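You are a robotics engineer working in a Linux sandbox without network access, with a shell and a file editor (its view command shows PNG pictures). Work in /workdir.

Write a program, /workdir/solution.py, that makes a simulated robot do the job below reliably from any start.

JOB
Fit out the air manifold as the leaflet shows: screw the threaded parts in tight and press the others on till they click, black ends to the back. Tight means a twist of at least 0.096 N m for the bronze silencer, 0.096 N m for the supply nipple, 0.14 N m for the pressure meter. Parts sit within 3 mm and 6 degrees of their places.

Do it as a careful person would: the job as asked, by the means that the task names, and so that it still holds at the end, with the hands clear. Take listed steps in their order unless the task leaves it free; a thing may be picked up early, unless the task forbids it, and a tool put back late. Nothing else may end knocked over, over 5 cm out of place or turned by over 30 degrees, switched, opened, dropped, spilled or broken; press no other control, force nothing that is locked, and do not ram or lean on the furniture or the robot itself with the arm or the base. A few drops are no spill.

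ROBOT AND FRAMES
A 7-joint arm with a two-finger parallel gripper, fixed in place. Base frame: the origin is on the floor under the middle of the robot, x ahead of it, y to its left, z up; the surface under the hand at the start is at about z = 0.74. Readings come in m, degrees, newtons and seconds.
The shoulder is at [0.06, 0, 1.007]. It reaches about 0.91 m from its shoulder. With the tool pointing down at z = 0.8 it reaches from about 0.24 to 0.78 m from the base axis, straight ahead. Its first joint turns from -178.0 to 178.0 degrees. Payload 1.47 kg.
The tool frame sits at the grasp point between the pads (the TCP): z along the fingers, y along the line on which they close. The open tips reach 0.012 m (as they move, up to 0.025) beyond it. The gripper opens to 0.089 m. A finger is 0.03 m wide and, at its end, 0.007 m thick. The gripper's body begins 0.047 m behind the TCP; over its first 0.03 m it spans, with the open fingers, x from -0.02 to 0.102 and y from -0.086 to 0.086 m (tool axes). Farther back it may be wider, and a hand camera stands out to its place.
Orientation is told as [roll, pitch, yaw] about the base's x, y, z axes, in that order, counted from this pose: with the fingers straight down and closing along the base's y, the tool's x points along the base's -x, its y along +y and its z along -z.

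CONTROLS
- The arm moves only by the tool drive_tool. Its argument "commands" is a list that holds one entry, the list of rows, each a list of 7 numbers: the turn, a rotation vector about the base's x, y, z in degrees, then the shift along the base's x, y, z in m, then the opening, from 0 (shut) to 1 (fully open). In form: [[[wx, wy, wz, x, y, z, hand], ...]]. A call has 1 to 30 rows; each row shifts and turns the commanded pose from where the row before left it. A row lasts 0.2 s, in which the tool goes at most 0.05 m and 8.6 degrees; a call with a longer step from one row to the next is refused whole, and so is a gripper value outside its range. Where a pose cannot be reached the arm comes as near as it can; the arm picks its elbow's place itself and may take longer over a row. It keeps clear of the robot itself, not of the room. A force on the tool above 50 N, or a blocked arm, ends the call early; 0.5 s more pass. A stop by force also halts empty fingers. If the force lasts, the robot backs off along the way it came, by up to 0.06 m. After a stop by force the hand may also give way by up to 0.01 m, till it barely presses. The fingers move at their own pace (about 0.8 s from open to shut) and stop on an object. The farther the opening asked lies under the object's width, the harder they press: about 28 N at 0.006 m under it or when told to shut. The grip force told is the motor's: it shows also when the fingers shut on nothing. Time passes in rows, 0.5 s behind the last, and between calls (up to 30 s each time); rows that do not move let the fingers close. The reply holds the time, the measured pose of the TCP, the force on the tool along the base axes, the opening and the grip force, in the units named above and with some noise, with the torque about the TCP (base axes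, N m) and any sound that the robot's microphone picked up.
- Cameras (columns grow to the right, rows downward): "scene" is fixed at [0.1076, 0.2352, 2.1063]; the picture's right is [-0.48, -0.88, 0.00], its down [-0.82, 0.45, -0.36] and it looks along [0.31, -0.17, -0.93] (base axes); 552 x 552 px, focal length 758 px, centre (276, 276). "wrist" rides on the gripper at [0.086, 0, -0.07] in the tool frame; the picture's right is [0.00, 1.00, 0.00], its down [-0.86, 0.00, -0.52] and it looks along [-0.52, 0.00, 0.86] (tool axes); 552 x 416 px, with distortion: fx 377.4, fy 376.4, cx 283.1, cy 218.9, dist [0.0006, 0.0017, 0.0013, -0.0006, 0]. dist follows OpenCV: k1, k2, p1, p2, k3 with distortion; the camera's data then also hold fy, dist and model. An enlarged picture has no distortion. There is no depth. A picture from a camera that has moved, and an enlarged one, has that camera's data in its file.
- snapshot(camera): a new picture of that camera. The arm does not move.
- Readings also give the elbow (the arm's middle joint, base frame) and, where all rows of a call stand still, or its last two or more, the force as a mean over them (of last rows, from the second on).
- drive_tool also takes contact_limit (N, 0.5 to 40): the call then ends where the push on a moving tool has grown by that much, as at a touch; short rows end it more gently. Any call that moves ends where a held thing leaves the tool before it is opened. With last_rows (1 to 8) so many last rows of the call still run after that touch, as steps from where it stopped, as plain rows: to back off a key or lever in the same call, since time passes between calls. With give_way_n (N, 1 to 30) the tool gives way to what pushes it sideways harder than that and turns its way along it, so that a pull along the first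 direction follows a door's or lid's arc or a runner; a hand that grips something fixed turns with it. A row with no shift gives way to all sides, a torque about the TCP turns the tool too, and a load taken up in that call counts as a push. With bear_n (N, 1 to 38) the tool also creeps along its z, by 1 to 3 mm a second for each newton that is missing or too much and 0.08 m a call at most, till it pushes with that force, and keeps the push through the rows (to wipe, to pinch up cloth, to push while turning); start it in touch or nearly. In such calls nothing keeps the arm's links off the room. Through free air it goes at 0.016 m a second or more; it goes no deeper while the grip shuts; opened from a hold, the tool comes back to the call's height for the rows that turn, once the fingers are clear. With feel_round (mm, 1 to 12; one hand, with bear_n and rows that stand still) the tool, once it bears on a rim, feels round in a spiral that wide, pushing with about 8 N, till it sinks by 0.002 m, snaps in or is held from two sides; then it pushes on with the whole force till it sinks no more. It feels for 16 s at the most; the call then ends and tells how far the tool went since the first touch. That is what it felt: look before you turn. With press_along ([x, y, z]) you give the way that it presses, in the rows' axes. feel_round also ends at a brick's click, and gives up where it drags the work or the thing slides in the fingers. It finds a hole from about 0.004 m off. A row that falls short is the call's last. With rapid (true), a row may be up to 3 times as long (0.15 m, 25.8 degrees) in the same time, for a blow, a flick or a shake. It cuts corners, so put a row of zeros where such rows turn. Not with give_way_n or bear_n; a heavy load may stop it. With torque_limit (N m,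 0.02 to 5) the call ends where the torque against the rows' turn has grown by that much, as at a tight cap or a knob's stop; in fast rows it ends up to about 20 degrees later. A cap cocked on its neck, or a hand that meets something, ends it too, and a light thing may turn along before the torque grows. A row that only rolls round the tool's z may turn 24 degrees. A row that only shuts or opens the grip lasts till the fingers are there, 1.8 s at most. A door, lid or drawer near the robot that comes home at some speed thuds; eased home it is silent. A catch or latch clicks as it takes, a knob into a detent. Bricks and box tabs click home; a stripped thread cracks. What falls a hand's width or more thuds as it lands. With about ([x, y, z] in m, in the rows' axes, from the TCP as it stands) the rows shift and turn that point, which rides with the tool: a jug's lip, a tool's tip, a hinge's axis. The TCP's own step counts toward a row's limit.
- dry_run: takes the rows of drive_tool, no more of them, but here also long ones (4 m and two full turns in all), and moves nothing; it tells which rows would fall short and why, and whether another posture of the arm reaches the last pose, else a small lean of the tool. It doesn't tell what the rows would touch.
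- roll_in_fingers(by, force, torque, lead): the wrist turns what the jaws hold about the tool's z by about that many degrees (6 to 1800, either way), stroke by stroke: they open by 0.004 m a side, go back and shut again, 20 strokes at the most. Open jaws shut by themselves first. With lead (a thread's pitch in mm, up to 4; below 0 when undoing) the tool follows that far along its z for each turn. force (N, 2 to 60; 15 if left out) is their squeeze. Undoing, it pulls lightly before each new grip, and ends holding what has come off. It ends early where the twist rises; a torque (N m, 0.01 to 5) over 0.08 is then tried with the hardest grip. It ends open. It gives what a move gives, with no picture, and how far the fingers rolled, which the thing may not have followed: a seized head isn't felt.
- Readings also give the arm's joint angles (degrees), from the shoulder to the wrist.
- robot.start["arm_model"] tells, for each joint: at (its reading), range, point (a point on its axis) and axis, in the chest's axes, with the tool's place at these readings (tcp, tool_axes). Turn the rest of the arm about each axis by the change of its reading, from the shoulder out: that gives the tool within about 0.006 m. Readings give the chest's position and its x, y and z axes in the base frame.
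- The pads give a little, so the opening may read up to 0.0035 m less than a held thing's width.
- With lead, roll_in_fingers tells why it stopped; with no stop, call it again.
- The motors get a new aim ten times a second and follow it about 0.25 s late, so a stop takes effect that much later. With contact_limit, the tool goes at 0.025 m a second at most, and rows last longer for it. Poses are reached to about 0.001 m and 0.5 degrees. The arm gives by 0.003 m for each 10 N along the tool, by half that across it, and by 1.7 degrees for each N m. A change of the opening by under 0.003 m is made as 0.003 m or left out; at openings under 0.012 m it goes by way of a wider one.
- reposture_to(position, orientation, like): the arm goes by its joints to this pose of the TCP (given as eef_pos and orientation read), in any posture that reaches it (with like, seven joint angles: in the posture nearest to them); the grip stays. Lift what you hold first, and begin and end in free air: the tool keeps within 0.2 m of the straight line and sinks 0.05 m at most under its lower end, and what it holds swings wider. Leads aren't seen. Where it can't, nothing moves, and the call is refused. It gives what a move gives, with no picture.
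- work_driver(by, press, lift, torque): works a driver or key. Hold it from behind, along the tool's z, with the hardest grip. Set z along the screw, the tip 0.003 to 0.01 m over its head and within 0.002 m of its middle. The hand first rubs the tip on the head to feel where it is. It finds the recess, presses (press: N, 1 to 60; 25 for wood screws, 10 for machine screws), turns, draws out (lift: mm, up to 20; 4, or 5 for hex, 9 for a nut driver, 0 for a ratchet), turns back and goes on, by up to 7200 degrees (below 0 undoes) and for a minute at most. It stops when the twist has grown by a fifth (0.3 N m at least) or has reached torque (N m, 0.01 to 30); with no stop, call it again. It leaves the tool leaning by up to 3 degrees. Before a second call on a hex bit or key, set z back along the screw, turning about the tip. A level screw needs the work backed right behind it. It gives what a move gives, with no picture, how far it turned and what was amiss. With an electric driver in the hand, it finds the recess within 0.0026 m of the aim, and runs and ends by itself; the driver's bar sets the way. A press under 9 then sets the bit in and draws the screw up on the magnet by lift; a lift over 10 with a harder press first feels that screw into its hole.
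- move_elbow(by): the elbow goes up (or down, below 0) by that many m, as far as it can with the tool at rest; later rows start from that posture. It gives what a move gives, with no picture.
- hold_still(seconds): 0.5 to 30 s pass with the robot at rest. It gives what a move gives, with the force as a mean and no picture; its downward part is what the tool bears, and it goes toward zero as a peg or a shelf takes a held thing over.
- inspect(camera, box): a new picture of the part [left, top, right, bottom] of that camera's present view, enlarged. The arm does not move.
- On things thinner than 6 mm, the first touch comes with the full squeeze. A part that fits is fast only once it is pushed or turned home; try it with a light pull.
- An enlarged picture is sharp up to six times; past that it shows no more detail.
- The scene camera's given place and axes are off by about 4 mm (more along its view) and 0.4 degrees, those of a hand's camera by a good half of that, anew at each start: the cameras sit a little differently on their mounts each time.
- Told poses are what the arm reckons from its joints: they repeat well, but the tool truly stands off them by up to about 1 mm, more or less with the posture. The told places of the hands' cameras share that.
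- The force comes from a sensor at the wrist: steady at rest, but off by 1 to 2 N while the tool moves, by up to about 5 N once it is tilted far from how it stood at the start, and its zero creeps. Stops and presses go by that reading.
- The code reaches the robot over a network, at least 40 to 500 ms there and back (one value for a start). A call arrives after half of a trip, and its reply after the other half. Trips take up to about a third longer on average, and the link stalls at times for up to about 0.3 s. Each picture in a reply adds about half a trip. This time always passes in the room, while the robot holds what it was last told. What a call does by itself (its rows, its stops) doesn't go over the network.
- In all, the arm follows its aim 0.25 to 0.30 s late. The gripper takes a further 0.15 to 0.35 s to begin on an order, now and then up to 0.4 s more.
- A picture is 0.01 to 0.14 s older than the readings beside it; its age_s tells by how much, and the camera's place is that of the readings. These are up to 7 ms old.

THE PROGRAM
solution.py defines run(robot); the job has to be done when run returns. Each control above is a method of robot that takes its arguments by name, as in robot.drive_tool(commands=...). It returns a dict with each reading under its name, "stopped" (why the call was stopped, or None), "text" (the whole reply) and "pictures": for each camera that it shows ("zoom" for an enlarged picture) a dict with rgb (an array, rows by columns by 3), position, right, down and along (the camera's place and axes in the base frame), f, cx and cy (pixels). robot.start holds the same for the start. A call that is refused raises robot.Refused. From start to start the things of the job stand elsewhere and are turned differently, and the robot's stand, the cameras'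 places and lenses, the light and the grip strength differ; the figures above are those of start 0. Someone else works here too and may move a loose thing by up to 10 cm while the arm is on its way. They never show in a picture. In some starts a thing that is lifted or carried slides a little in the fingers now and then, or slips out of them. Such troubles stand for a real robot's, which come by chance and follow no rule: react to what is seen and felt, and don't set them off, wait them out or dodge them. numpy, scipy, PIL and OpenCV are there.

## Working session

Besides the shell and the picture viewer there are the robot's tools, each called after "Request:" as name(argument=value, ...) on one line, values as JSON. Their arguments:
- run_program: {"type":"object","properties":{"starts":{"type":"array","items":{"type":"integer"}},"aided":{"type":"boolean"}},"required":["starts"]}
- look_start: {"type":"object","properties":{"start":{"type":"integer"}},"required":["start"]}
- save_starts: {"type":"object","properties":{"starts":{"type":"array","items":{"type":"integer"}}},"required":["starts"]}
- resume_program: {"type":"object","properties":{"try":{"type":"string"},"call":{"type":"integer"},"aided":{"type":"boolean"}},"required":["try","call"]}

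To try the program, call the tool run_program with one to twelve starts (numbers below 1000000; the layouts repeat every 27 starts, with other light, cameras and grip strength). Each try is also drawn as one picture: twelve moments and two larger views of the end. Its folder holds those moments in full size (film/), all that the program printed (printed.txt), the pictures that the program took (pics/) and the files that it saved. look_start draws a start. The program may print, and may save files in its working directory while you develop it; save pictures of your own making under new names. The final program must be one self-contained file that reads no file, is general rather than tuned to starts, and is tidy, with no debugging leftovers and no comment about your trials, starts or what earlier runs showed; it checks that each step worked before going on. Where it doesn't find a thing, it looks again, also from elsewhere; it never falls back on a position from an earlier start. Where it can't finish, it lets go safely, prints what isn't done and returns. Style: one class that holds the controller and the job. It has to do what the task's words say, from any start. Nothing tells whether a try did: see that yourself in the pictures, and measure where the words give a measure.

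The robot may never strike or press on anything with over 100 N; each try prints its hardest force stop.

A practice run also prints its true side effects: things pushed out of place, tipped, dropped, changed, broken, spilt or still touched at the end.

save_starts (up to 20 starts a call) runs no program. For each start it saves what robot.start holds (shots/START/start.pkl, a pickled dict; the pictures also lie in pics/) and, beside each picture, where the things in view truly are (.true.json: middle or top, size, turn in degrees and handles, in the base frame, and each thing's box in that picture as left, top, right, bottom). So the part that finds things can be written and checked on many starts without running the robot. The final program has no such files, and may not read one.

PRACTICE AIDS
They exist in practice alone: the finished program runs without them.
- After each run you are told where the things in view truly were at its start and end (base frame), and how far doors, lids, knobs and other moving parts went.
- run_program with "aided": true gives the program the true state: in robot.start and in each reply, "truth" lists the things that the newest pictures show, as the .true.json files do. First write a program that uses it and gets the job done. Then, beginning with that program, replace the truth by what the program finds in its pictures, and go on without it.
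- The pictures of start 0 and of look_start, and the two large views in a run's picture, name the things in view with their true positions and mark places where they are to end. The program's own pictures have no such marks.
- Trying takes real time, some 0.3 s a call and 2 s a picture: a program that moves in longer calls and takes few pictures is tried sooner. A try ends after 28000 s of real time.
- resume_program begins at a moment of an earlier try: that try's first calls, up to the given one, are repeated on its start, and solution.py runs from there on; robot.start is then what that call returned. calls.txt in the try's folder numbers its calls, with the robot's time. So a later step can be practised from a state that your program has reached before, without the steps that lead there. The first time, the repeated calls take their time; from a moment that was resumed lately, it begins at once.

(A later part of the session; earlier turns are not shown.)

```bash
cd /workdir; cat dev/src/a_geom.py dev/src/b_models.py
```

```text
"""Fits out the air manifold: finds each part, stands it up if it lies, and screws or presses it home."""
from types import SimpleNamespace as Record

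import cv2
import numpy as np
from scipy.sparse import csr_matrix
from scipy.spatial import cKDTree
from scipy.spatial.transform import Rotation

MM = 0.001
X, Y, Z = np.eye(3)
FINGERS_DOWN = np.diag([-1.0, 1.0, -1.0])
FULL_OPENING = 0.0889
CAMERA_PLACE = np.array([0.086, 0.0, -0.07])
CAMERA_AXES = np.array([[0.0, 1.0, 0.0], [-0.8548, 0.0, -0.5189], [-0.5189, 0.0, 0.8548]]).T


# ---------------------------------------------------------------- poses (4 x 4, also stacked)

def unit(v):
    return v / np.linalg.norm(v, axis=-1, keepdims=True).clip(1e-9)


def pose(place=(0, 0, 0), axes=np.eye(3)):
    place, axes = np.asarray(place, float), np.asarray(axes, float)
    out = np.zeros(np.broadcast_shapes(place.shape[:-1], axes.shape[:-2]) + (4, 4))
    out[..., :3, :3], out[..., :3, 3], out[..., 3, 3] = axes, place, 1
    return out


def turn(axis, degrees):
    vectors = np.radians(np.asarray(degrees, float))[..., None] * axis
    return pose(axes=Rotation.from_rotvec(vectors).as_matrix())


def inverse(frame):
    axes = np.swapaxes(frame[..., :3, :3], -1, -2)
    return pose(-(axes @ frame[..., :3, 3:])[..., 0], axes)


def carry(frame, points):
    return np.asarray(points) @ frame[:3, :3].T + frame[:3, 3]


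def raised(frame, height):
    return pose(np.multiply.outer(height, Z)) @ frame


def turn_between(first, second):
    """The rotation vector, in degrees about the base's axes, that leads from one pose to another."""
    return Rotation.from_matrix(second[:3, :3] @ first[:3, :3].T).as_rotvec(degrees=True)


def angle(a, b):
    return np.degrees(np.arccos(np.clip(np.sum(unit(a) * unit(b), axis=-1), -1, 1)))


def axes_along(z, y):
    z = unit(z)
    x = unit(np.cross(y, z))
    return np.stack([x, np.cross(z, x), z], axis=-1)


def nudge(step):
    """A small motion given as three shifts and three turns in radians."""
    step = np.asarray(step)
    return pose(step[..., :3], Rotation.from_rotvec(step[..., 3:]).as_matrix())


# ---------------------------------------------------------------- solids
# A solid is a prism: its frame, and three half sizes plus a radius that rounds it about its z.

def box(x0, x1, y0, y1, z0, z1):
    low, high = np.array([x0, y0, z0]) * MM, np.array([x1, y1, z1]) * MM
    return pose((low + high) / 2)[None], np.append(np.abs(high - low) / 2, 0)[None]


def rod(diameter, z0, z1, x=0, y=0):
    return pose(np.array([x, y, (z0 + z1) / 2]) * MM)[None], np.array([[0, 0, z1 - z0, diameter]]) * MM / 2


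def joined(solids):
    frames, sizes = zip(*solids)
    return np.concatenate(frames, axis=-3), np.concatenate(sizes)


def placed(frame, solids, margin=0.0):
    sizes = solids[1]
    round_ = sizes[:, 3:] > 0
    return frame[..., None, :, :] @ solids[0], sizes + margin * np.where(round_, [0, 0, 1, 1], [1, 1, 1, 0])


def extent(axes, sizes, directions):
    local = directions @ axes
    return (np.abs(local) @ sizes[..., :3, None])[..., 0] + sizes[..., 3:] * np.hypot(local[..., 0], local[..., 1])


def clearance(moving, fixed, enough=0.02):
    """For each of many placings of the moving solids, their least distance to the fixed ones."""
    (frames, sizes), (fixed_frames, fixed_sizes) = moving, fixed
    frames = frames.reshape((-1,) + frames.shape[-3:])
    half, fixed_half = (s[:, :3] + s[:, 3:] * [1, 1, 0] for s in (sizes, fixed_sizes))
    offsets = frames[:, :, None, :3, 3] - fixed_frames[:, :3, 3]
    local = np.einsum('nkmi,mij->nkmj', offsets, fixed_frames[:, :3, :3], optimize=True)
    outside = local - local.clip(-fixed_half, fixed_half)
    near = np.linalg.norm(outside, axis=-1) < np.linalg.norm(half, axis=1)[:, None] + enough
    n, k, m = np.nonzero(near)
    a, b, offset = frames[n, k, :3, :3], fixed_frames[m, :3, :3], offsets[n, k, m]
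    rows_a, rows_b = a.transpose(0, 2, 1), b.transpose(0, 2, 1)
    radial = [offset - r[:, 2] * np.sum(offset * r[:, 2], axis=1, keepdims=True) for r in (rows_a, rows_b)]
    directions = unit(np.concatenate([rows_a, rows_b, np.cross(rows_a[:, :, None], rows_b[:, None]).reshape(-1, 9, 3),
                                      np.stack(radial + [(b @ outside[n, k, m, :, None])[..., 0]], axis=1)], axis=1))
    gaps = (np.abs(directions @ offset[..., None])[..., 0]
            - extent(a, sizes[k], directions) - extent(b, fixed_sizes[m], directions))
    gaps[np.linalg.norm(directions, axis=-1) < 0.5] = -1
    least = np.full(len(frames), enough)
    np.minimum.at(least, n, gaps.max(axis=1))
    return least


def tip_reach(opening):
    """How far the fingertips stand beyond the TCP; the fingers swing forward as they close."""
    return np.sqrt(0.055 ** 2 - (opening / 2 - 0.009) ** 2) - 0.030


def finger_solids(opening, closing_to=None):
    """The fingers and their linkage, with the room that they sweep in closing."""
    inner = opening if closing_to is None else closing_to
    y0, y1, tip = inner / 2 / MM, opening / 2 / MM, tip_reach(inner) / MM
    return joined(solid for s in (1, -1) for solid in (
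        box(-15.5, 15.5, s * y0, s * (y1 + 7), tip - 43, tip),
        box(-9, 9, s * y1, s * (y1 + 14.5), tip - 43, tip - 9.5),
        box(-13, 13, s * y1, s * (y1 + 24), tip - 60, tip - 39),
        box(-11, 11, s * y1, s * (y1 + 42), -100, tip - 54)))


PALM = joined([box(-23, 23, -56, 56, -80, -45), box(-41, 41, -58, 58, -152, -72), box(-62, -35, -26, 26, -140, -82),
               box(68, 118, -20, 20, -108, -56), box(35, 90, -10, 10, -135, -85), rod(104, -320, -150)])


# ---------------------------------------------------------------- the arm

def arm_from(start):
    """The arm's axes in the base frame, and a table of postures that seeds the inverse kinematics."""
    model = start['arm_model']
    chest = pose(start['chest position'], np.transpose(start['chest axes']))
    axes = unit(np.array(model['axis']) @ chest[:3, :3].T)
    low, high = np.radians(model['range']).T
    low, high = np.maximum(low + 0.17, np.radians([-120, -80, -180, 34, -180, -75, -180])), high - 0.17
    high[[0, 3, 5]] = np.radians([120, 150, 120])
    arm = Record(zero=np.radians(model['at']), low=low, high=high, axes=axes, points=carry(chest, model['point']),
                 cross=np.array([np.cross(np.eye(3), axis) for axis in axes]),
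                 tool=chest @ pose(model['tcp'], Rotation.from_matrix(np.transpose(model['tool_axes'])).as_matrix()))
    postures = np.random.default_rng(0).uniform(low, high, (200000, 7)) * [0.8, 1, 0.1, 1, 1, 1, 1]
    tools = np.concatenate([forward(arm, chunk)[0] for chunk in np.split(postures, 20)])
    useful = (tools[:, 2, 2] < 0.2) & (tools[:, 0, 3] > 0.1) & (np.abs(tools[:, 2, 3] - 0.95) < 0.35)
    arm.postures, arm.tree = postures[useful], cKDTree(pose_key(tools[useful]))
    return arm


def pose_key(tools):
    return np.hstack([tools[:, :3, 3], 0.15 * tools[:, :3, 1], 0.3 * tools[:, :3, 2]])


def forward(arm, postures):
    """The tool's pose, and a point and the axis of every joint, for each posture."""
    count = len(postures)
    axes, shift = np.tile(np.eye(3), (count, 1, 1)), np.zeros((count, 3))
    points, directions = np.empty((2, count, 7, 3))
    change = (postures - arm.zero)[:, :, None, None]
    turns = np.eye(3) + np.sin(change) * arm.cross + (1 - np.cos(change)) * (arm.cross @ arm.cross)
    for j in range(7):
        points[:, j], directions[:, j] = axes @ arm.points[j] + shift, axes @ arm.axes[j]
        axes = axes @ turns[:, j]
        shift = points[:, j] - axes @ arm.points[j]
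    return pose(shift, axes) @ arm.tool, points, directions


def follow(arm, goals, postures, rounds=10, relax=0):
    """Postures near the given ones that reach the goals, and whether they do.

    The first `relax` rounds also draw the elbow up and the joints away from their stops."""
    for step in range(rounds):
        tools, points, directions = forward(arm, postures)
        twist = np.cross(tools[:, :3, :3], goals[:, :3, :3], axis=1).sum(axis=2) / 2
        error = np.hstack([goals[:, :3, 3] - tools[:, :3, 3], 0.25 * twist])[..., None]
        columns = np.concatenate([np.cross(directions, tools[:, None, :3, 3] - points), 0.25 * directions], axis=2)
        rows = columns.transpose(0, 2, 1)
        drift = np.zeros_like(postures)
        if step < relax:
            drift -= 0.4 * (postures - postures.clip(arm.low + 0.25, arm.high - 0.25))
            drift[:, 2] -= 0.3 * postures[:, 2]
        damping = (1e-3 if step < relax else 3e-5) * np.eye(6)
        change = (columns @ np.linalg.solve(rows @ columns + damping, error - rows @ drift[..., None]))[..., 0] + drift
        change *= np.minimum(1, 0.5 / np.abs(change).max(axis=1, keepdims=True).clip(1e-9))
        postures = (postures + change).clip(arm.low, arm.high)
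    facing = np.sum(tools[:, :3, :3] * goals[:, :3, :3], axis=(1, 2)) > 2
    return postures, facing & (np.linalg.norm(error[..., 0], axis=1) < 0.0004)


def strain(arm, postures):
    """How awkward postures are: elbow swung aside, joints near their stops, arm stretched or wrist straight."""
    near_stop = np.abs(postures - postures.clip(arm.low + 0.3, arm.high - 0.3)).sum(axis=1)
    return (0.6 * np.abs(postures[:, 2]) + 3 * near_stop + 0.15 * np.abs(postures[:, 4]) + 2 * (1 - postures[:, 3]).clip(0)
            + 4 * (0.45 - np.abs(postures[:, 5])).clip(0) + 0.5 * (postures[:, 5] < 0))


def link_solids(arm, postures):
    """The upper arm, the forearm and the wrist's housing."""
    _, points, directions = forward(arm, postures)
    frames = [pose((points[:, a] + points[:, b]) / 2, axes_along(points[:, b] - points[:, a], directions[:, 3]))
              for a, b in ((1, 3), (3, 5))]
    frames.append(pose(points[:, 5], axes_along(directions[:, 5], directions[:, 4])))
    return np.stack(frames, axis=1), np.array([[0, 0, 0.2, 0.1], [0, 0, 0.175, 0.09], [0, 0, 0.095, 0.06]])
from a_geom import *
#---


# ---------------------------------------------------------------- what things look like (sizes in mm)

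def turned(colour, diameters, heights, x=0, y=0, sides=20):
    """A convex piece round an upright axis; the diameters are taken over its corners."""
    diameters, heights = np.broadcast_arrays(diameters, heights)
    turns = np.arange(sides) * 2 * np.pi / sides
    circle = np.stack([np.cos(turns), np.sin(turns), 0 * turns], axis=1) / 2
    mean = np.average(diameters[1:] + diameters[:-1], weights=np.diff(heights)) / 2
    return Record(colour=colour, rings=np.array([circle * d + [x, y, z] for d, z in zip(diameters, heights)]) * MM,
                  solid=rod(mean * np.cos(np.pi / sides / 2), heights[0], heights[-1], x, y))


def slab(colour, x0, x1, y0, y1, z0, z1):
    rings = np.array([[[x0, y0, z], [x1, y0, z], [x1, y1, z], [x0, y1, z]] for z in (z0, z1)]) * MM
    return Record(colour=colour, rings=rings, solid=box(x0, x1, y0, y1, z0, z1))


def hole(diameter, x, y, z=0):
    return turned('shade', diameter, (z - 0.05, z + 0.05), x, y, sides=16)


def model(spacing, *pieces):
    """Points along the edges of convex pieces, each with its direction and the two faces that meet there."""
    samples = []
    for number, piece in enumerate(pieces):
        rings, onward = piece.rings, np.roll(piece.rings, -1, axis=1)
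        sides = unit(np.cross(unit(onward - rings)[1:], unit(np.diff(rings, axis=0))))
        up = np.broadcast_to(Z, sides[:1].shape)
        for edges in ((rings, onward, np.concatenate([-up, sides]), np.concatenate([sides, up])),
                      (rings[:-1], rings[1:], sides, np.roll(sides, 1, axis=1))):
            for a, b, face, other in zip(*(part.reshape(-1, 3) for part in edges)):
                length = np.linalg.norm(b - a)
                count = int(length / (spacing * MM) + 1) * (length > 0.4 * MM)
                samples += [[*(a + (b - a) * (k + 0.5) / count), *unit(b - a), *face, *other, length / count, number]
                            for k in range(count)]
    samples = np.array(samples)
    corners = np.concatenate([piece.rings.reshape(-1, 3) for piece in pieces])
    numbers = samples[:, 13].astype(int)
    creased = np.array([piece.colour in ('metal', 'grey') and piece.rings.shape[1] <= 6 for piece in pieces])
    return Record(points=samples[:, :3], tangents=samples[:, 3:6], faces=samples[:, 6:12].reshape(-1, 2, 3),
                  lengths=samples[:, 12], piece=numbers, creased=creased[numbers], corners=corners,
                  colours=np.array([piece.colour for piece in pieces]), solids=joined(p.solid for p in pieces),
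                  middle=(corners.min(axis=0) + corners.max(axis=0)) / 2, size=np.ptp(corners, axis=0).max())


STATIONS = {'red': 63, 'green': 21, 'blue': -21, 'white': -63}
THREADED_HOLES = {'meter': [(-30, 122)], 'silencer': [(37, -110), (-37, -110)], 'nipple': [(0, -141)]}
CAP_STEM = (34, 120)
WIDE_HOLES = [(27, 74), (27, 28), (27, -14), (27, -70)]
NARROW_HOLES = [(-27, 72), (-27, 26), (-27, -20), (-27, -66)]

MANIFOLD = model(
    7, slab('white', -55, 55, -86, 86, -32, 0), slab('metal', -55, 55, -158, -86, -32, 0),
    slab('metal', -55, 55, 86, 152, -32, 0), slab('metal', -62, 62, -181, 175, -36, -32),
    turned('metal', 10, (0, 12), *CAP_STEM, sides=12),
    *[slab(colour, -23, -15, y - 13, y + 13, 0, 0.05) for colour, y in STATIONS.items() if colour != 'white'],
    *[turned('brass', d, (0, 5.5), x, y, sides=12) for y in STATIONS.values() for d, x in ((8.1, 2), (5.1, 38))],
    *[hole(10.4, -38, y) for y in STATIONS.values()],
    *[hole(12.2, x, y) for holes in THREADED_HOLES.values() for x, y in holes])
HOLDER = model(7, slab('white', -50, 50, -96, 96, -18, 0), *[hole(12.9, x, y) for x, y in WIDE_HOLES],
               *[hole(11, x, y) for x, y in NARROW_HOLES])
LEAFLET = model(15, slab('white', 0, 3, -210, 210, 0, 305))


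def thread(colour):
    return turned(colour, (10, 11.5, 11.5), (-9, -8, 0), sides=16)


def valve_model(colour):
    return model(3.5, slab(colour, -31, 31, -12, 12, 0, 29.9), slab('black', 5.5, 30, -10.7, 10.7, 29.9, 47.6),
                 slab('white', -20.1, 20.1, 12, 12.1, 13.4, 24.6), slab('white', -20.1, 20.1, -12.1, -12, 13.4, 24.6),
                 turned('yellow', 6, (29.9, 32), x=-19.7, sides=8), turned('metal', 8, (47.6, 50), x=18, sides=8))


MODELS = dict(
    meter=model(3, turned('black', (37, 40, 40, 37), (9, 10.5, 27.6, 29.1), sides=28),
                turned('white', 35.7, (29.1, 29.2), sides=28), turned('brass', 15, (0, 9), sides=12), thread('brass')),
    silencer=model(2, turned('brass', 22, (0, 11.5), sides=6), turned('brass', (17.4, 13.6, 10.6), (11.5, 34.2, 35.7)),
                   thread('brass')),
    nipple=model(2, turned('metal', 22, (0, 12), sides=6), turned('metal', 12.5, (12, 21), sides=16),
                 turned('metal', 9.2, (21, 26), sides=16), turned('metal', (11, 11, 9), (26, 33.7, 34.7), sides=16),
                 thread('metal')),
    cap=model(3, turned('orange', (29.8, 29.8, 26.4), (0, 21.8, 24), sides=24), hole(11, 0, 0)),
    red=valve_model('red'), green=valve_model('green'), blue=valve_model('blue'),
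    blank=model(3, slab('grey', -31, 31, -12, 12, 0, 17.9), slab('black', 16, 28, -10, 10, 17.9, 18),
                hole(8.6, -18, 0), hole(5.6, 18, 0)),
    fitting=model(2, turned('black', (14, 15.9, 15.9, 14), (0, 1, 15.4, 16.4)), turned('blue', 14, (16.4, 21)),
                  turned('metal', (8.5, 10.1, 10.1), (-9.4, -8.2, 0), sides=16)),
    stopper=model(2, turned('brass', (13.6, 16, 16, 13.6), (0, 1.2, 16.6, 17.8)),
                  turned('brass', (7, 10, 10), (-10.2, -8.7, 0), sides=16)))


# ---------------------------------------------------------------- how the parts lie, are held and are fitted

# How much of a part's outline a picture must confirm. Bare metal mirrors the mat, and plain shapes match by chance.
LEAST_SHARES = dict(nipple=0.33, cap=0.55, blank=0.55, stopper=0.55)


def grip(axis, width, *spans, charge=0):
    """A way to close the fingers on a part: along that axis, or across a round one, with points for the pads to cover."""
    lines = [np.linspace(low, high, 1 if low == high else 5 if axis is not None else 8) for low, high in spans]
    points = np.array(np.meshgrid(*lines)).reshape(3, -1).T * MM
    return Record(axis=axis, width=width * MM, least=(width - 5) * MM, points=points, centre=points.mean(axis=0), charge=charge)


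def kind_of(name, patch, rests, sides, grips, crown, lead, stem=0, torque=None):
    """A kind of part. `patch` is the colour to look out for, with its radius and its height on the part.

    `sides` are the directions that may point up when it is laid down, `crown` is the point to press on,
    and `lead` tells how far above its seat the part stands when it misses its hole."""
    shape, (colour, radius, height) = MODELS[name], patch
    rests = raised(np.array(rests), -(np.array(rests)[:, 2, :3] @ shape.corners.T).min(axis=1))
    return Record(name=name, shape=shape, colour=colour, radius=radius * MM, anchor=height * MM * Z, rests=rests,
                  sides=np.array(sides), grips=grips, round=grips[0].axis is None, crown=np.array(crown) * MM, lead=lead * MM,
                  stem=stem * MM, torque=torque, least_share=LEAST_SHARES.get(name, 0.45))


def round_kind(name, patch, tilts, bands, top, stem=0, torque=None):
    """A round part that rests at these tilts, at the first of them when it lies on its side.

    `bands` maps the diameters by which it can be held to the heights between which they lie."""
    middle = (top - stem) / 2
    grips = [grip(None, diameter, (0, 0), (0, 0), band) for diameter, band in bands.items()]
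    grips.append(grip(Z, top + stem, (-3, 3), (-3, 3), (middle, middle), charge=1.5))
    sides = turn(Z, np.arange(0, 360, 5))[:, :3, :3] @ turn(Y, -tilts[0])[:3, 2]
    rests = [turn(Y, tilt) @ turn(Z, 30) for tilt in tilts]
    return kind_of(name, patch, rests, sides, grips, (0, 0, top), stem or 12, stem, torque)


def block_kind(name, patch, height, crown, tallest, more_rests=()):
    """A valve or the blanking plate; `tallest` tells how high it is at its black end."""
    rests = [turn(X, roll) for roll in (0, 90, -90, 180)] + [turn(Y, 90), turn(Y, -90), *more_rests]
    grips = [grip(Y, 24, (-14, 14), (0, 0), (3, height - 3)), grip(X, 62, (0, 0), (-9, 9), (3, height - 3)),
             grip(Z, tallest, (12, 22), (-4, 4), (tallest / 2, tallest / 2), charge=1.5)]
    return kind_of(name, patch, rests, (Y, -Y), grips, crown, 7.8)


KINDS = {part.name: part for part in (
    *[block_kind(colour, (colour, 9, 16), 30, (5.5, 0, 47.6), 50, [turn(Y, -25) @ turn(X, 180)])
      for colour in ('red', 'green', 'blue')],
    round_kind('cap', ('orange', 9, 12), (90, 0, 180), {30: (2, 22)}, 24),
    round_kind('silencer', ('brass', 6, 13), (97, 180), {22: (0.5, 11.5), 16: (18, 34)}, 36, stem=9, torque=0.096),
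    round_kind('stopper', ('yellow', 5, 7), (90, 180), {16: (1, 17)}, 18, stem=10),
    round_kind('fitting', ('blue', 2.2, 18), (90, 180), {16: (1, 16)}, 21, stem=10),
    round_kind('meter', ('grey', 11, 19), (90, 0, 53, 180), {40: (10, 28)}, 29, stem=9, torque=0.14),
    block_kind('blank', ('white', 8, 9), 18, (0, 0, 18), 18),
    round_kind('nipple', ('grey', 4, 9), (90, 180), {22: (0.5, 11.5)}, 35, stem=9, torque=0.096))}

STEPS = [(name, *place) for name, places in THREADED_HOLES.items() for place in places] + [('cap', *CAP_STEM)] + [
    ('blank' if colour == 'white' else colour, 20, y) for colour, y in STATIONS.items()] + [
    ('stopper' if colour == 'white' else 'fitting', -38, y) for colour, y in STATIONS.items()]

MANIFOLD_SOLIDS = joined([box(-55, 55, -158, 152, -36, 0), box(-62, 62, -181, 175, -36, -32), rod(10, 0, 12, *CAP_STEM),
                          *[rod(10, -32, -29, x, y) for x in (-52, 52) for y in (-171, 165)],
                          box(-3, 41, -68, 68, 0, 7)])
HOLDER_SOLIDS = box(-50, 50, -96, 96, -18, 0)
LEAFLET_LEAN = turn(Y, 29)
LEAFLET_SOLIDS = joined([placed(LEAFLET_LEAN, box(-2, 20, -212, 212, 0, 307)), box(70, 200, -212, 212, 0, 110),
                         box(130, 170, -212, 212, 0, 220)])
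```

```bash
cd /workdir; cat dev/src/c_vision.py
```

```text
from b_models import *
#---


# ---------------------------------------------------------------- pictures

MAT_COLOUR = np.array([70.0, 84.0, 75.0])
HUES = dict(red=(2, 14, 0.17), orange=(34, 12, 0.22), brass=(66, 26, 0.2), yellow=(77, 14, 0.4),
            green=(142, 16, 0.31), blue=(245, 28, 0.15))
CUBE = np.array(np.meshgrid([-1, 1], [-1, 1], [-1, 1])).reshape(3, -1).T
NOTHING = np.zeros((0, 4, 4)), np.zeros((0, 4))


def ramp(values, zero, one):
    return np.clip((values - zero) / (one - zero), 0, 1)


def tones(rgb):
    """Brightness, redness and yellowness."""
    red, green, blue = np.moveaxis(rgb, -1, 0)
    value = np.maximum(np.maximum(red, green), blue)
    return value, (red - green) / (value + 12), (green - blue) / (value + 12)


def likeness(colour, rgb):
    """From 0 to 1, how well pixels pass for a colour."""
    value, a, b = tones(rgb)
    strength = np.hypot(a, b)
    if colour in HUES:
        hue, width, least = HUES[colour]
        off = np.abs((np.degrees(np.arctan2(b, a)) - hue + 180) % 360 - 180)
        return ramp(off, 1.5 * width, width) * ramp(strength, 0.75 * least, 1.25 * least)
    if colour == 'mat':
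        return ramp(-a, 0.04, 0.08) * ramp(b, -0.08, -0.02)
    neutral = ramp(strength, 0.2, 0.12) * ramp(-a, 0.11, 0.05)
    if colour == 'white':
        return neutral * ramp(value, 65, 115)
    if colour == 'black':
        return np.maximum(neutral * ramp(value, 105, 70), ramp(value, 28, 18))
    return neutral if colour == 'grey' else np.maximum(neutral, 0.6 * ramp(strength, 0.4, 0.3))


def contrast(colour, inner, outer):
    """How much two sets of pixels differ, for an edge with that colour on its inner side."""
    red, green, blue = np.moveaxis(outer - inner, -1, 0)
    light = (red + green + blue) / 3
    change = np.sqrt(0.3 * light ** 2 + 2 * (red - green) ** 2 + (green - blue) ** 2)
    return change * (light > 0) if colour == 'shade' else change


def edge_evidence(colour, inner, outer):
    level = (tones(inner)[0] + tones(outer)[0]) / 2
    alike = 0 if colour in ('shade', 'metal', 'grey') else likeness(colour, outer)
    return likeness(colour, inner) * (1 - 0.5 * alike) * ramp(contrast(colour, inner, outer) / (level + 20), 0.03, 0.16)


def mat_gains(pictures):
    """The factors that give the bench mat, which fills most of a wide picture, its usual colour."""
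    pixels = np.concatenate([picture['rgb'][::4, ::4].reshape(-1, 3) for picture in pictures]).astype(float)
    return MAT_COLOUR / np.median(pixels[pixels[:, 1] > 1.08 * pixels[:, 0]], axis=0)


def view_of(picture, gains, mount=np.eye(4), hand=None):
    """A picture with its camera; `mount` corrects the camera's told place and `hand` is what blocks its sight."""
    axes = Rotation.from_matrix(np.transpose([picture['right'], picture['down'], picture['along']])).as_matrix()
    focal, centre = np.array([picture['f'], picture.get('fy', picture['f'])]), np.array([picture['cx'], picture['cy']]) - 0.5
    rgb = picture['rgb']
    if picture.get('dist') is not None:
        matrix = np.array([[focal[0], 0, centre[0]], [0, focal[1], centre[1]], [0, 0, 1]])
        rgb = cv2.undistort(rgb, matrix, np.array(picture['dist']))
    rgb = cv2.GaussianBlur(np.float32(rgb * gains), (0, 0), 0.7)
    return Record(rgb=rgb, frame=pose(picture['position'], axes) @ mount, focal=focal, centre=centre, hand=hand)


def project(view, points):
    local = (points - view.frame[:3, 3]) @ view.frame[:3, :3]
    return local[..., :2] / local[..., 2:].clip(0.01) * view.focal + view.centre


def rays(view, pixels):
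    flat = (pixels - view.centre) / view.focal
    return np.concatenate([flat, np.ones_like(flat[..., :1])], axis=-1) @ view.frame[:3, :3].T


def on_level(view, pixel, heights):
    ray = rays(view, np.asarray(pixel, float))
    return view.frame[:3, 3] + ray * ((heights - view.frame[2, 3]) / ray[..., 2])[..., None]


def in_picture(view, pixels, border=2):
    return np.all((pixels > border) & (pixels < np.array(view.rgb.shape[1::-1]) - 1 - border), axis=-1)


def first_hits(eyes, points, solids):
    """How far in front of each point the line of sight enters each solid; minus infinity where it misses it."""
    frames, sizes = solids
    axes = np.float32(frames[:, :3, :3].transpose(1, 2, 0).reshape(3, -1))
    start = (np.float32(points) @ axes).reshape(len(points), 3, -1) - np.float32(inverse(frames)[:, :3, 3].T * -1)
    way = (np.float32(unit(points - eyes)) @ axes).reshape(start.shape) + np.float32(1e-9)
    half, radius = np.float32(sizes[:, :3] + sizes[:, 3:] * [1, 1, 0]).T, np.float32(sizes[:, 3])
    middle, span = -start / way, half / np.abs(way)
    enter, leave = (middle - span).max(axis=1), (middle + span).min(axis=1)
    flat = way[:, 0] ** 2 + way[:, 1] ** 2
    middle = -(start[:, 0] * way[:, 0] + start[:, 1] * way[:, 1]) / flat
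    square = middle ** 2 - (start[:, 0] ** 2 + start[:, 1] ** 2 - radius ** 2) / flat
    span = np.where(radius > 0, np.sqrt(square.clip(0)), np.inf)
    enter, leave = np.maximum(enter, middle - span), np.minimum(leave, middle + span)
    return np.where(enter < leave, -enter, -np.inf)


def in_sight(view, points, others=None):
    """Which points lie in the picture, with neither the hand nor the other solids before them."""
    seen = in_picture(view, project(view, points))
    for solids in (view.hand, others):
        if solids is not None and seen.any():
            seen[seen] = first_hits(view.frame[:3, 3], points[seen], solids).max(axis=1) < 0.7 * MM
    return seen


def outline(shape, frames, view):
    """For each pose of a model, the edge points that show as a border of their colour.

    Returns the pose's and the point's number, the point in the base frame, and the direction out of its piece."""
    eyes = (inverse(frames) @ view.frame[:, 3])[:, :3]
    facing = [eyes @ face.T > np.sum(face * shape.points, axis=1) for face in shape.faces.transpose(1, 0, 2)]
    crease = facing[0] & facing[1] & shape.creased
    which, index = np.nonzero((facing[0] != facing[1]) | crease)
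    points, own = shape.points[index], shape.piece[index]
    out = unit(np.cross(points - eyes[which], shape.tangents[index]))
    out[np.sum(out * shape.faces[index].sum(axis=1), axis=1) < 0] *= -1
    hits = first_hits(eyes[which], points + 0.3 * MM * out, shape.solids)
    hits[np.arange(len(own)), own] = -np.inf
    merges = (shape.colours[:, None] == shape.colours)[own] & (hits > -np.inf) & ~shape.creased[index, None]
    keep = ~np.any(merges | (hits > 1.2 * MM), axis=1)
    which, axes = which[keep], frames[which[keep], :3, :3]
    return which, index[keep], (axes @ points[keep, :, None])[..., 0] + frames[which, :3, 3], (axes @ out[keep, :, None])[..., 0]


def sample(rgb, pixels):
    return cv2.remap(rgb, *np.float32(np.moveaxis(pixels, -1, 0)), cv2.INTER_LINEAR, borderMode=cv2.BORDER_REPLICATE)


def find_edges(shape, frame, view, reach, others=None):
    """Looks across the model's outline, up to `reach` either way, for the edges that the picture shows."""
    _, index, points, out = outline(shape, frame[None], view)
    seen = in_sight(view, points, others)
    if seen.sum() < 5:
        return None
    index, points, out = index[seen], points[seen], out[seen]
    pixel = np.linalg.norm(points - view.frame[:3, 3], axis=1) / view.focal[0]
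    pitch = np.maximum(reach / 6, 0.6 * pixel)
    steps = np.arange(-9, 10)
    profile = sample(view.rgb, project(view, points[:, None] + (pitch[:, None] * steps)[..., None] * out[:, None]))
    evidence, slope = np.zeros((2, len(points), 13))
    colours = shape.colours[shape.piece[index]]
    for colour in set(colours):
        rows = profile[colours == colour]
        evidence[colours == colour] = edge_evidence(colour, rows[:, :-6], rows[:, 6:])
        slope[colours == colour] = contrast(colour, rows[:, 2:-4], rows[:, 4:-2])
    inner = slope[:, 1:-1]
    peaks = (inner >= slope[:, :-2]) & (inner > slope[:, 2:])
    merit = peaks * evidence[:, 1:-1] * np.sqrt(inner / slope.max(axis=1, keepdims=True).clip(1e-6))
    best = (merit * np.exp(-(steps[4:-4] / 6) ** 2)).argmax(axis=1)
    before, top, after = (slope[np.arange(len(points)), best + k] for k in range(3))
    offsets = (best - 5 + (0.5 * (after - before) / (2 * top - before - after).clip(1e-6)).clip(-0.5, 0.5)) * pitch
    return Record(points=points, out=out, offsets=offsets, pitch=pitch, index=index,
                  merit=merit[np.arange(len(points)), best], lengths=shape.lengths[index])


def fit(shape, frame, views, spread, reaches=(3, 2, 1.2, 0.8), axes=np.eye(3), others=None, calibrate=False):
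    """Moves a model till its outline lies on the pictures' edges.

    `spread` tells how far it may be off along and about the given axes (mm, degrees). With `calibrate` the
    camera's mount is corrected as well. Returns the pose, the share and the length of the outline that is
    confirmed, that length less a charge for the rest, and the mount's correction."""
    units = np.repeat([MM, np.radians(1)], 3)
    prior = (np.append(spread, np.repeat([3, 0.4], 3) if calibrate else np.full(6, 1e-4)) * np.tile(units, 2)) ** -2.0
    total, mount, length, whole = np.zeros(12), np.eye(4), 0.0, 1e-9
    for reach in reaches:
        centre, rows, found = carry(frame, shape.middle), [], []
        for view in views:
            view = Record(**{**vars(view), 'frame': view.frame @ mount})
            edges = find_edges(shape, frame, view, reach * MM, others)
            if edges:
                found.append(edges)
                rows.append(np.hstack([edges.out @ axes, np.cross(edges.points - centre, edges.out) @ axes,
                                       -edges.out @ view.frame[:3, :3], np.zeros_like(edges.out)]))
                rows[-1][:, 9:] = -np.cross(edges.points - view.frame[:3, 3], edges.out) @ view.frame[:3, :3]
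        if not found:
            break
        rows = np.concatenate(rows)
        offsets, pitch, merit, lengths = (np.concatenate([getattr(edges, name) for edges in found])
                                          for name in ('offsets', 'pitch', 'merit', 'lengths'))
        weights = merit / (pitch + 0.1 * MM) ** 2 * min(1, 30 * len(found) / len(rows))
        step = np.zeros(12)
        for scale in (4, 2.5, 1.5, 1.5):
            robust = weights / (1 + ((offsets - rows @ step) / (scale * pitch)) ** 2) ** 2
            step = np.linalg.solve(rows.T @ (rows * robust[:, None]) + np.diag(prior),
                                   rows.T @ (robust * offsets) - prior * total)
        total += step
        about = pose(centre, axes)
        frame, mount = about @ nudge(step[:6]) @ inverse(about) @ frame, mount @ nudge(step[6:])
        confirmed = ramp(merit, 0.1, 0.5) * ramp(np.abs(offsets - rows @ step) / np.maximum(pitch, 0.25 * MM), 3, 1.5)
        length, whole = confirmed @ lengths, lengths.sum()
    return Record(frame=frame, share=length / whole, length=length, gain=length - 0.35 * whole, mount=mount)


def guesses(shape, frames, view, slack, count=3):
    """The likeliest few of many poses of a model, each moved level by up to `slack` to where it suits best."""
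    middle = carry(frames[0], shape.middle)
    scale = view.focal[0] / np.linalg.norm(middle - view.frame[:3, 3])
    step = max(1.0, 0.025 * shape.size * scale)
    play = int(slack * scale / step + 1)
    half = int(1.1 * shape.size * scale / step) + play
    corner = project(view, middle) - half * step
    blurred = cv2.blur(view.rgb, (int(step) | 1,) * 2)
    grid = np.moveaxis(np.mgrid[:2 * half + 1, :2 * half + 1][::-1], 0, -1) * step + corner
    shifted = np.array([sample(blurred, grid + 1.5 * step * np.array([np.cos(way), np.sin(way)]))
                        for way in np.arange(12) * np.pi / 6])
    seen = in_sight(view, on_level(view, grid[::3, ::3].reshape(-1, 2), middle[2])).reshape(len(grid[::3]), -1)
    seen = cv2.resize(np.float32(seen), grid.shape[:2], interpolation=cv2.INTER_NEAREST)
    names, numbers = np.unique(shape.colours, return_inverse=True)
    maps = np.array([(edge_evidence(name, np.roll(shifted, 6, axis=0), shifted) - 0.35) * seen for name in names], np.float32)
    windows = np.lib.stride_tricks.sliding_window_view(maps, (2 * play + 1,) * 2, axis=(2, 3))
    which, index, points, out = outline(shape, frames, view)
    pixels = project(view, points)
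    across = project(view, points + MM * out) - pixels
    way = np.rint(np.arctan2(across[:, 1], across[:, 0]) * 6 / np.pi).astype(int) % 12
    column, row = np.rint((pixels - corner) / step - play).astype(int).clip(0, windows.shape[2] - 1).T
    votes = windows[numbers[shape.piece[index]], way, row, column].reshape(len(which), -1)
    scores = csr_matrix((np.float32(shape.lengths[index]), (which, np.arange(len(which)))), (len(frames), len(which))) @ votes
    chosen = []
    for k in np.argsort(-scores.max(axis=1)):
        if all(np.abs(frames[k, :3, :3] - other[:3, :3]).max() > 0.4 for other in chosen):
            centre = carry(frames[k], shape.middle)
            shift = (np.array(divmod(scores[k].argmax(), 2 * play + 1))[::-1] - play) * step
            chosen.append(pose(on_level(view, project(view, centre) + shift, centre[2]) - centre) @ frames[k])
            if len(chosen) == count:
                break
    return chosen


def spots(view, colour, radius, level, others=None):
    """The pixels at the middle of patches of a colour that are at least about that large, off the known solids."""
    size = radius * view.focal[0] / np.linalg.norm(on_level(view, view.centre, level) - view.frame[:3, 3])
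    shrink = max(1.0, size / 2.5)
    small = cv2.resize(view.rgb, None, fx=1 / shrink, fy=1 / shrink, interpolation=cv2.INTER_AREA)
    mask = np.float32(likeness(colour, small))
    for frame, sizes in zip(*joined([solids for solids in (view.hand, others) if solids is not None] + [NOTHING])):
        corners = carry(frame, CUBE * (sizes[:3] + sizes[3] * np.array([0.9, 0.9, 0])))
        if np.any((corners - view.frame[:3, 3]) @ view.frame[:3, 2] > 0.02):
            cv2.fillConvexPoly(mask, cv2.convexHull(np.int32(project(view, corners) / shrink)), 0)
    cover = sum(weight * cv2.GaussianBlur(mask, (0, 0), width * size / shrink, borderType=cv2.BORDER_CONSTANT)
                for weight, width in ((1, 0.8), (0.3, 2)))
    rows, columns = np.nonzero((cover > 0.42) & (cover == cv2.dilate(cover, np.ones((9, 9)))))
    pixels = (np.stack([columns, rows], axis=1)[np.argsort(-cover[rows, columns])] + 0.5) * shrink - 0.5
    apart = [k for k, pixel in enumerate(pixels) if np.all(np.linalg.norm(pixels[:k] - pixel, axis=1) > 1.5 * size)]
    return pixels[apart]


def poses_at(view, pixel, rests, anchor, yaw_step):
    """The resting poses, turned every way, with the anchor point where that pixel shows it."""
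    frames = (turn(Z, np.arange(0, 360, yaw_step))[:, None] @ rests).reshape(-1, 4, 4)
    anchors = (frames @ np.append(anchor, 1))[:, :3]
    return pose(on_level(view, pixel, anchors[:, 2]) - anchors) @ frames


def find_fixture(shape, views, rest, colour, radius, anchor, slack):
    """The best match for a large thing that stands on the bench."""
    fits, coarse = [], shape.size / MM / 25
    for view in views:
        for pixel in spots(view, colour, radius, carry(rest, anchor)[2])[:5]:
            if within_reach(on_level(view, pixel, carry(rest, anchor)[2]), 1.2):
                rough = guesses(shape, poses_at(view, pixel, rest[None], anchor, 4), view, slack, 1)[0]
                frames = poses_at(view, project(view, carry(rough, anchor)), rest[None], anchor, 4)
                fits += [fit(shape, frame, [view], (30, 30, 3, 0.3, 0.3, 8), (coarse, coarse / 2, 3))
                         for frame in guesses(shape, frames, view, slack / 3, 2)]
    fits = [fit(shape, found.frame, views, (9, 9, 5, 0.3, 0.3, 3), (9, 6, 4))
            for found in sorted(fits, key=lambda found: -found.gain)[:4]]
    return max(fits, key=lambda found: found.gain, default=None)


def within_reach(point, distance=1.0):
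    return point[0] > 0.15 and np.hypot(point[0], point[1]) < distance


def match_part(kind, view, pixel, level, others):
    """The best few fits of a part that rests on that level, about where the pixel shows it."""
    frames = poses_at(view, pixel, raised(kind.rests, level), kind.anchor, 7.5)
    return [fit(kind.shape, frame, [view], (4, 4, 1, 2, 2, 6), (3, 1.5, 1), others=others)
            for frame in guesses(kind.shape, frames, view, 0.4 * kind.shape.size)]


def bench_outline(views, level):
    """The polygon round all that the pictures show of the bench mat."""
    points = []
    for view in views:
        mask = cv2.erode(np.uint8(likeness('mat', cv2.blur(view.rgb, (5, 5))) > 0.9), np.ones((7, 7)))
        patches = cv2.findContours(mask, cv2.RETR_EXTERNAL, cv2.CHAIN_APPROX_SIMPLE)[0]
        if patches:
            points.append(on_level(view, max(patches, key=cv2.contourArea)[:, 0], level))
    return cv2.convexHull(np.float32(np.concatenate(points)[:, :2]))


def inside(polygon, point):
    return cv2.pointPolygonTest(polygon, (float(point[0]), float(point[1])), True)


def find_parts(kinds, views, level, bench, others):
    """The parts of these kinds that the pictures show on the bench, apart from the known solids."""
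    found, known = [], placed(np.eye(4), others, 2 * MM)
    for kind in kinds:
        for view in views:
            masked = known
            for pixel in spots(view, kind.colour, kind.radius, level + 0.01, known):
                point = on_level(view, pixel, level + 0.012)
                if within_reach(point) and inside(bench, point) > 0.02 and (
                        masked is known or in_sight(view, point[None], known)[0]):
                    best = max(match_part(kind, view, pixel, level, others), key=lambda match: match.gain)
                    solids = placed(best.frame, kind.shape.solids)
                    if best.gain > 0.3 * kind.shape.size and clearance(solids, others)[0] > -6 * MM:
                        overall = fit(kind.shape, best.frame, views, (2, 2, 1, 1, 1, 3), (2, 1.5), others=others)
                        found.append(Record(kind=kind, frame=best.frame, floor=level, gain=best.gain + overall.gain))
                        if best.share > 0.75 and best.gain > 1.4 * kind.shape.size:
                            known = joined([known, solids])
    return found


def find_on_top(kinds, view, fixture, sizes, holes, others):
    """The parts of these kinds that a picture shows on a fixture's top, which has those half sizes, or in its holes."""
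    found, floor = [], fixture[2, 3]
    for kind in kinds:
        lines = [np.linspace(-half, half, int(half / (0.35 * kind.shape.size)) + 2) for half in sizes[:2]]
        points = carry(fixture, np.array(np.meshgrid(*lines, 0.01)).reshape(3, -1).T)
        matches = [match for pixel in project(view, points[in_sight(view, points)])
                   for match in match_part(kind, view, pixel, floor, others)]
        if kind.stem:
            matches += [fit(kind.shape, frame @ turn(Z, yaw), [view], (1.5, 1.5, 0.7, 2, 2, 15), (3, 1.5, 1), others=others)
                        for frame in fixture @ pose(np.pad(holes, ((0, 0), (0, 1))) * MM) for yaw in (0, 30)]
        found += [Record(kind=kind, frame=match.frame, floor=floor, gain=1.5 * match.gain) for match in matches
                  if match.share > kind.least_share + 0.1 and match.gain > 0.5 * kind.shape.size]
    return found


def solids_of(part, margin=0.0):
    return placed(part.frame, part.kind.shape.solids, margin)


def distinct(found, wanted):
    """The matches that explain the most, no two in the same room and no more of a kind than are wanted."""
    kept, wanted = [], list(wanted)
    for match in sorted(found, key=lambda match: -match.gain):
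        if match.kind.name in wanted and all(clearance(solids_of(match), solids_of(other))[0] > -4 * MM for other in kept):
            kept.append(match)
            wanted.remove(match.kind.name)
    return kept
```

```bash
cd /workdir; cat dev/src/d_plan.py
```

```text
from c_vision import *
#---


# ---------------------------------------------------------------- choosing grasps and places

LEANS = np.array([0, 12, -12, 25, -25, 35, -35, 45, -45, 53, -53, 59, -59, 64, -64])
HOVER = 0.04
TIP_GAP = 1.3 * MM


def reach(arm, goals, near, seeds=3):
    """For each goal the easiest posture that reaches it, and how awkward that is; infinite where there is none."""
    index = arm.tree.query(pose_key(goals), seeds)[1]
    postures, reached = follow(arm, np.repeat(goals, seeds, axis=0), arm.postures[index.ravel()], 14, 8)
    costs = np.where(reached, strain(arm, postures) + 0.08 * np.abs(postures - near).sum(axis=1), np.inf)
    best = costs.reshape(-1, seeds).argmin(axis=1) + seeds * np.arange(len(goals))
    return postures[best], costs[best]


def hand_room(tools, opening, closed, level, obstacles):
    """The room that the hand leaves to the obstacles; the palm must also stay well off the bench."""
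    bench = box(0, 2000, -2000, 2000, 0, level / MM)
    palm = clearance(placed(tools, PALM), joined([obstacles, bench])) - 4 * MM
    return np.minimum(palm, clearance(placed(tools, finger_solids(opening, closed)), obstacles, 0.006))


def arm_room(arm, postures, level, obstacles):
    return clearance(link_solids(arm, postures), joined([obstacles, box(250, 2000, -2000, 2000, 0, level / MM)]))


def hand_axes(grip, frame):
    """The ways to turn the hand so that it closes on a part by this grip and comes from above, more or less."""
    if grip.axis is None:
        lying = abs(frame[2, 2]) < 0.97
        first = unit(np.cross(frame[:3, 2], Z if lying else X))
        closings = turn(frame[:3, 2], np.arange(0, 360, 180 if lying else 15))[:, :3, :3] @ first
    else:
        closings = np.outer([1, -1], frame[:3, :3] @ grip.axis)
    closings = closings[np.abs(closings[:, 2]) < 0.65]
    down = axes_along(closings * closings[:, 2:] - Z, closings)
    return (down[:, None] @ turn(Y, LEANS)[:, :3, :3]).reshape(-1, 3, 3)


def roughly(kind, frame):
    """The kind as it is taken only to be set down elsewhere: from any side, whichever way the part lies."""
    grips, corners = [], kind.shape.corners
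    for axis in turn(Z, np.arange(0, 180, 7.5))[:, :3, 0] @ frame[:3, :3]:
        along = corners @ axis
        centre = kind.shape.middle + axis * ((along.min() + along.max()) / 2 - axis @ kind.shape.middle)
        grips.append(Record(axis=axis, width=np.ptp(along), least=8 * MM, points=centre + 2 * MM * CUBE, centre=centre,
                            charge=30 * np.ptp(along)))
    return Record(**{**vars(kind), 'grips': [grip for grip in grips if grip.width < FULL_OPENING - 12 * MM],
                     'sides': frame[2:3, :3]})


def top_in_hand(kind, purpose, axes):
    """For hands turned so on the part, the part's direction that ends on top, and whether the hand can do that."""
    tops = kind.sides if purpose == 'lay' else Z[None]
    steep = -axes[:, :, 2] @ tops.T
    top = tops[(steep - 3 * np.abs(axes[:, :, 1] @ tops.T)).argmax(axis=1)]
    steep, level = -np.sum(axes[:, :, 2] * top, axis=1), np.abs(np.sum(axes[:, :, 1] * top, axis=1))
    return top, (steep > (0.997 if purpose == 'fit' else 0.38)) & (level < 0.2)


def grasp_places(kind, grip, frame, axes, purpose, floor):
    """Where the fingers may sit for each turn of the hand: the TCP, a cost and the turn's number.

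    The pads should cover much of the grip, and the fingertips must clear the ground both here and at the goal."""
    local = frame[:3, :3].T @ axes
    top = top_in_hand(kind, purpose, local)[0]
    sideways = np.arange(-14, 15, 2) if purpose != 'fit' else np.array([0] if kind.round else [0, -3, 3])
    aside, bite = (values[None] * MM for values in np.meshgrid(sideways, np.arange(-6, 22, 0.5), indexing='ij'))
    across, along = (((grip.points - grip.centre) @ local[..., None, k])[:, None, None, :, 0] for k in (0, 2))
    depth = np.minimum(14 * MM - np.abs(across - aside[..., None]), 15 * MM - np.abs(bite[..., None] - along - 16 * MM))
    cover = ramp(depth, 0, 2 * MM).mean(axis=-1)

    def lowest_tip(up):
        x, y, z = (up[:, None] @ local)[:, 0].T[..., None, None]
        return (up @ grip.centre)[:, None, None] + aside * x + bite * z - 15 * MM * abs(x) - (grip.width / 2 + 0.01) * abs(y)

    here = frame[2, 3] + lowest_tip(np.tile(frame[2, :3], (len(axes), 1))) - floor
    there = lowest_tip(top) - ((top @ kind.shape.corners.T).min(axis=1)[:, None, None] if purpose == 'lay' else 0)
    least = 2.5 * MM if purpose == 'fit' else -5 * MM if purpose == 'stand' and kind.stem else TIP_GAP
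    costs = (6 * (0.8 - cover).clip(0) + 150 * (TIP_GAP - there).clip(0) + 100 * (3 * MM - here).clip(0)
             + np.abs(aside) * (150 if purpose == 'fit' else 20) + 10 * np.abs(bite - 8 * MM))
    costs[(cover < 0.27) | (there < least)] = np.inf
    options = []
    for step in (0, 4 * MM, 8 * MM):
        allowed = np.where(here > TIP_GAP + step, costs, np.inf)
        turn_, column = np.nonzero(np.isfinite(allowed.min(axis=2)))
        options.append(np.stack([turn_, column, allowed.argmin(axis=2)[turn_, column]], axis=1))
    turn_, column, row = np.unique(np.concatenate(options), axis=0).T
    places = (carry(frame, grip.centre) + axes[turn_, :, 0] * aside[0, column, row, None]
              + axes[turn_, :, 2] * (bite[0, column, row, None] - tip_reach(grip.width)))
    return places, costs[turn_, column, row], turn_


def grasps(arm, near, kind, frame, purpose, floor, level, obstacles):
    """The ways to take a part for a purpose ('fit', 'stand' or 'lay'), the best first."""
    found = []
    solids = placed(frame, kind.shape.solids)
    for grip in kind.grips[:1 if purpose == 'fit' and kind.round else None]:
        wider = (2 * solids[1][:, 3] > grip.width + 2 * MM) & (grip.axis is None)
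        axes = hand_axes(grip, frame)
        axes = axes[top_in_hand(kind, purpose, frame[:3, :3].T @ axes)[1]]
        if not len(axes):
            continue
        tools = pose(carry(frame, grip.centre) - 0.017 * axes[:, :, 2], axes)
        postures, awkward = reach(arm, raised(tools, HOVER), near)
        fine = np.isfinite(awkward) & follow(arm, tools, postures, 4)[1] & (arm_room(arm, postures, level + HOVER, obstacles) > 0)
        if not fine.any():
            continue
        places, costs, number = grasp_places(kind, grip, frame, axes[fine], purpose, floor)
        costs += awkward[fine][number] + grip.charge
        order = np.argsort(costs)[:700]
        tools, costs, number = pose(places[order], axes[fine][number[order]]), costs[order], number[order]
        for slack in (12 * MM, 6 * MM):
            room = hand_room(tools, grip.width + slack, grip.width, level, obstacles)
            free = (room > 1.2 * MM) & (clearance(placed(tools, PALM), solids) > 5 * MM)
            free &= clearance(placed(tools, finger_solids(grip.width)), (solids[0][wider], solids[1][wider])) > MM
            total = costs + 200 * (4 * MM - room).clip(0) + 60 * (12 * MM - slack)
            for k in (min(np.flatnonzero(free & (number == n)), key=total.__getitem__) for n in set(number[free])):
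                found.append(Record(tool=tools[k], hand=inverse(frame) @ tools[k], width=grip.width, least=grip.least,
                                    opening=grip.width + slack, posture=postures[fine][number[k]], cost=total[k]))
    return sorted(found, key=lambda grasp: grasp.cost)


def goals_at(kind, purpose, hand, sites):
    """The poses in which a part, held so, could be left at the sites, and the sites' numbers."""
    rest = np.eye(4)
    if purpose == 'lay':
        top = top_in_hand(kind, purpose, hand[None, :3, :3])[0][0]
        rest = inverse(pose(axes=axes_along(top, np.cross(top, [0.3, 0.4, 0.9]))))
        rest = pose(-np.append(carry(rest, kind.shape.middle)[:2], carry(rest, kind.shape.corners)[:, 2].min())) @ rest
    yaws = [0] if purpose == 'fit' and not kind.round else np.arange(0, 360, 15 if len(sites) < 5 else 30)
    goals = (sites[:, None] @ turn(Z, yaws) @ rest).reshape(-1, 4, 4)
    return goals, np.repeat(np.arange(len(sites)), len(yaws))


def tips_below(tools, width, heights):
    """By how much the hand has to stay above these poses for its fingertips to clear surfaces at those heights."""
    corners = np.array([[x, y, tip_reach(width), 1] for x in (-0.0155, 0.0155) for y in (-width / 2 - 0.01, width / 2 + 0.01)])
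    return (heights + TIP_GAP - (tools[..., 2, :] @ corners.T).min(axis=-1)).clip(0)


def placings(arm, near, kind, purpose, hand, width, sites, level, obstacles):
    """The ways to put down a part that is held so at one of the sites, the best first."""
    goals, site = goals_at(kind, purpose, hand, sites)
    tools = goals @ hand
    early = tips_below(tools, width, sites[site, 2, 3])
    room = hand_room(raised(tools, early + (3 * MM if purpose != 'fit' else 0)), width + 6 * MM, None, level, obstacles)
    free = np.flatnonzero(room > 1.0 * MM)
    if not len(free):
        return []
    postures, costs = reach(arm, raised(tools[free], 0.025), near, 2)
    costs[~follow(arm, tools[free], postures, 4)[1] | (arm_room(arm, postures, level + 0.025, obstacles) < 0)] = np.inf
    costs += 150 * (4 * MM - room[free]).clip(0) + 0.05 * site[free]
    if purpose == 'lay':
        costs += 0.03 * (angle(-goals[free, :3, 2], goals[free, :3, 3] * [1, 1, 0]) - 30).clip(0)
    return [Record(frame=goals[free[k]], site=sites[site[free[k]]], posture=postures[k], cost=costs[k], early=early[free[k]])
            for k in np.argsort(costs) if np.isfinite(costs[k])]


def free_spots(level, bench, obstacles, near):
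    """Places on the bench within easy reach and with room all round, the handiest first."""
    grid = np.array([[x, y, level] for x in np.arange(0.36, 0.66, 0.04) for y in np.arange(-0.52, 0.53, 0.04)])
    grid = grid[[0.42 < np.hypot(x, y) < 0.66 and inside(bench, (x, y)) > 0.14 for x, y, _ in grid]]
    frames = pose(grid)
    room = clearance(placed(frames, rod(2, 0, 60)), obstacles, 0.11)
    inward = pose(grid - 0.13 * unit(grid * [1, 1, 0]))
    costs = (30 * (0.11 - room) + 8 * (0.08 - clearance(placed(inward, rod(2, 0, 60)), obstacles, 0.08))
             + np.linalg.norm(grid - near, axis=1) + 3 * np.abs(np.hypot(grid[:, 0], grid[:, 1]) - 0.52))
    chosen = []
    for k in np.argsort(costs):
        if room[k] > 0.045 and all(np.linalg.norm(grid[k] - grid[other]) > 0.07 for other in chosen):
            chosen.append(k)
    return frames[chosen[:6]]
```

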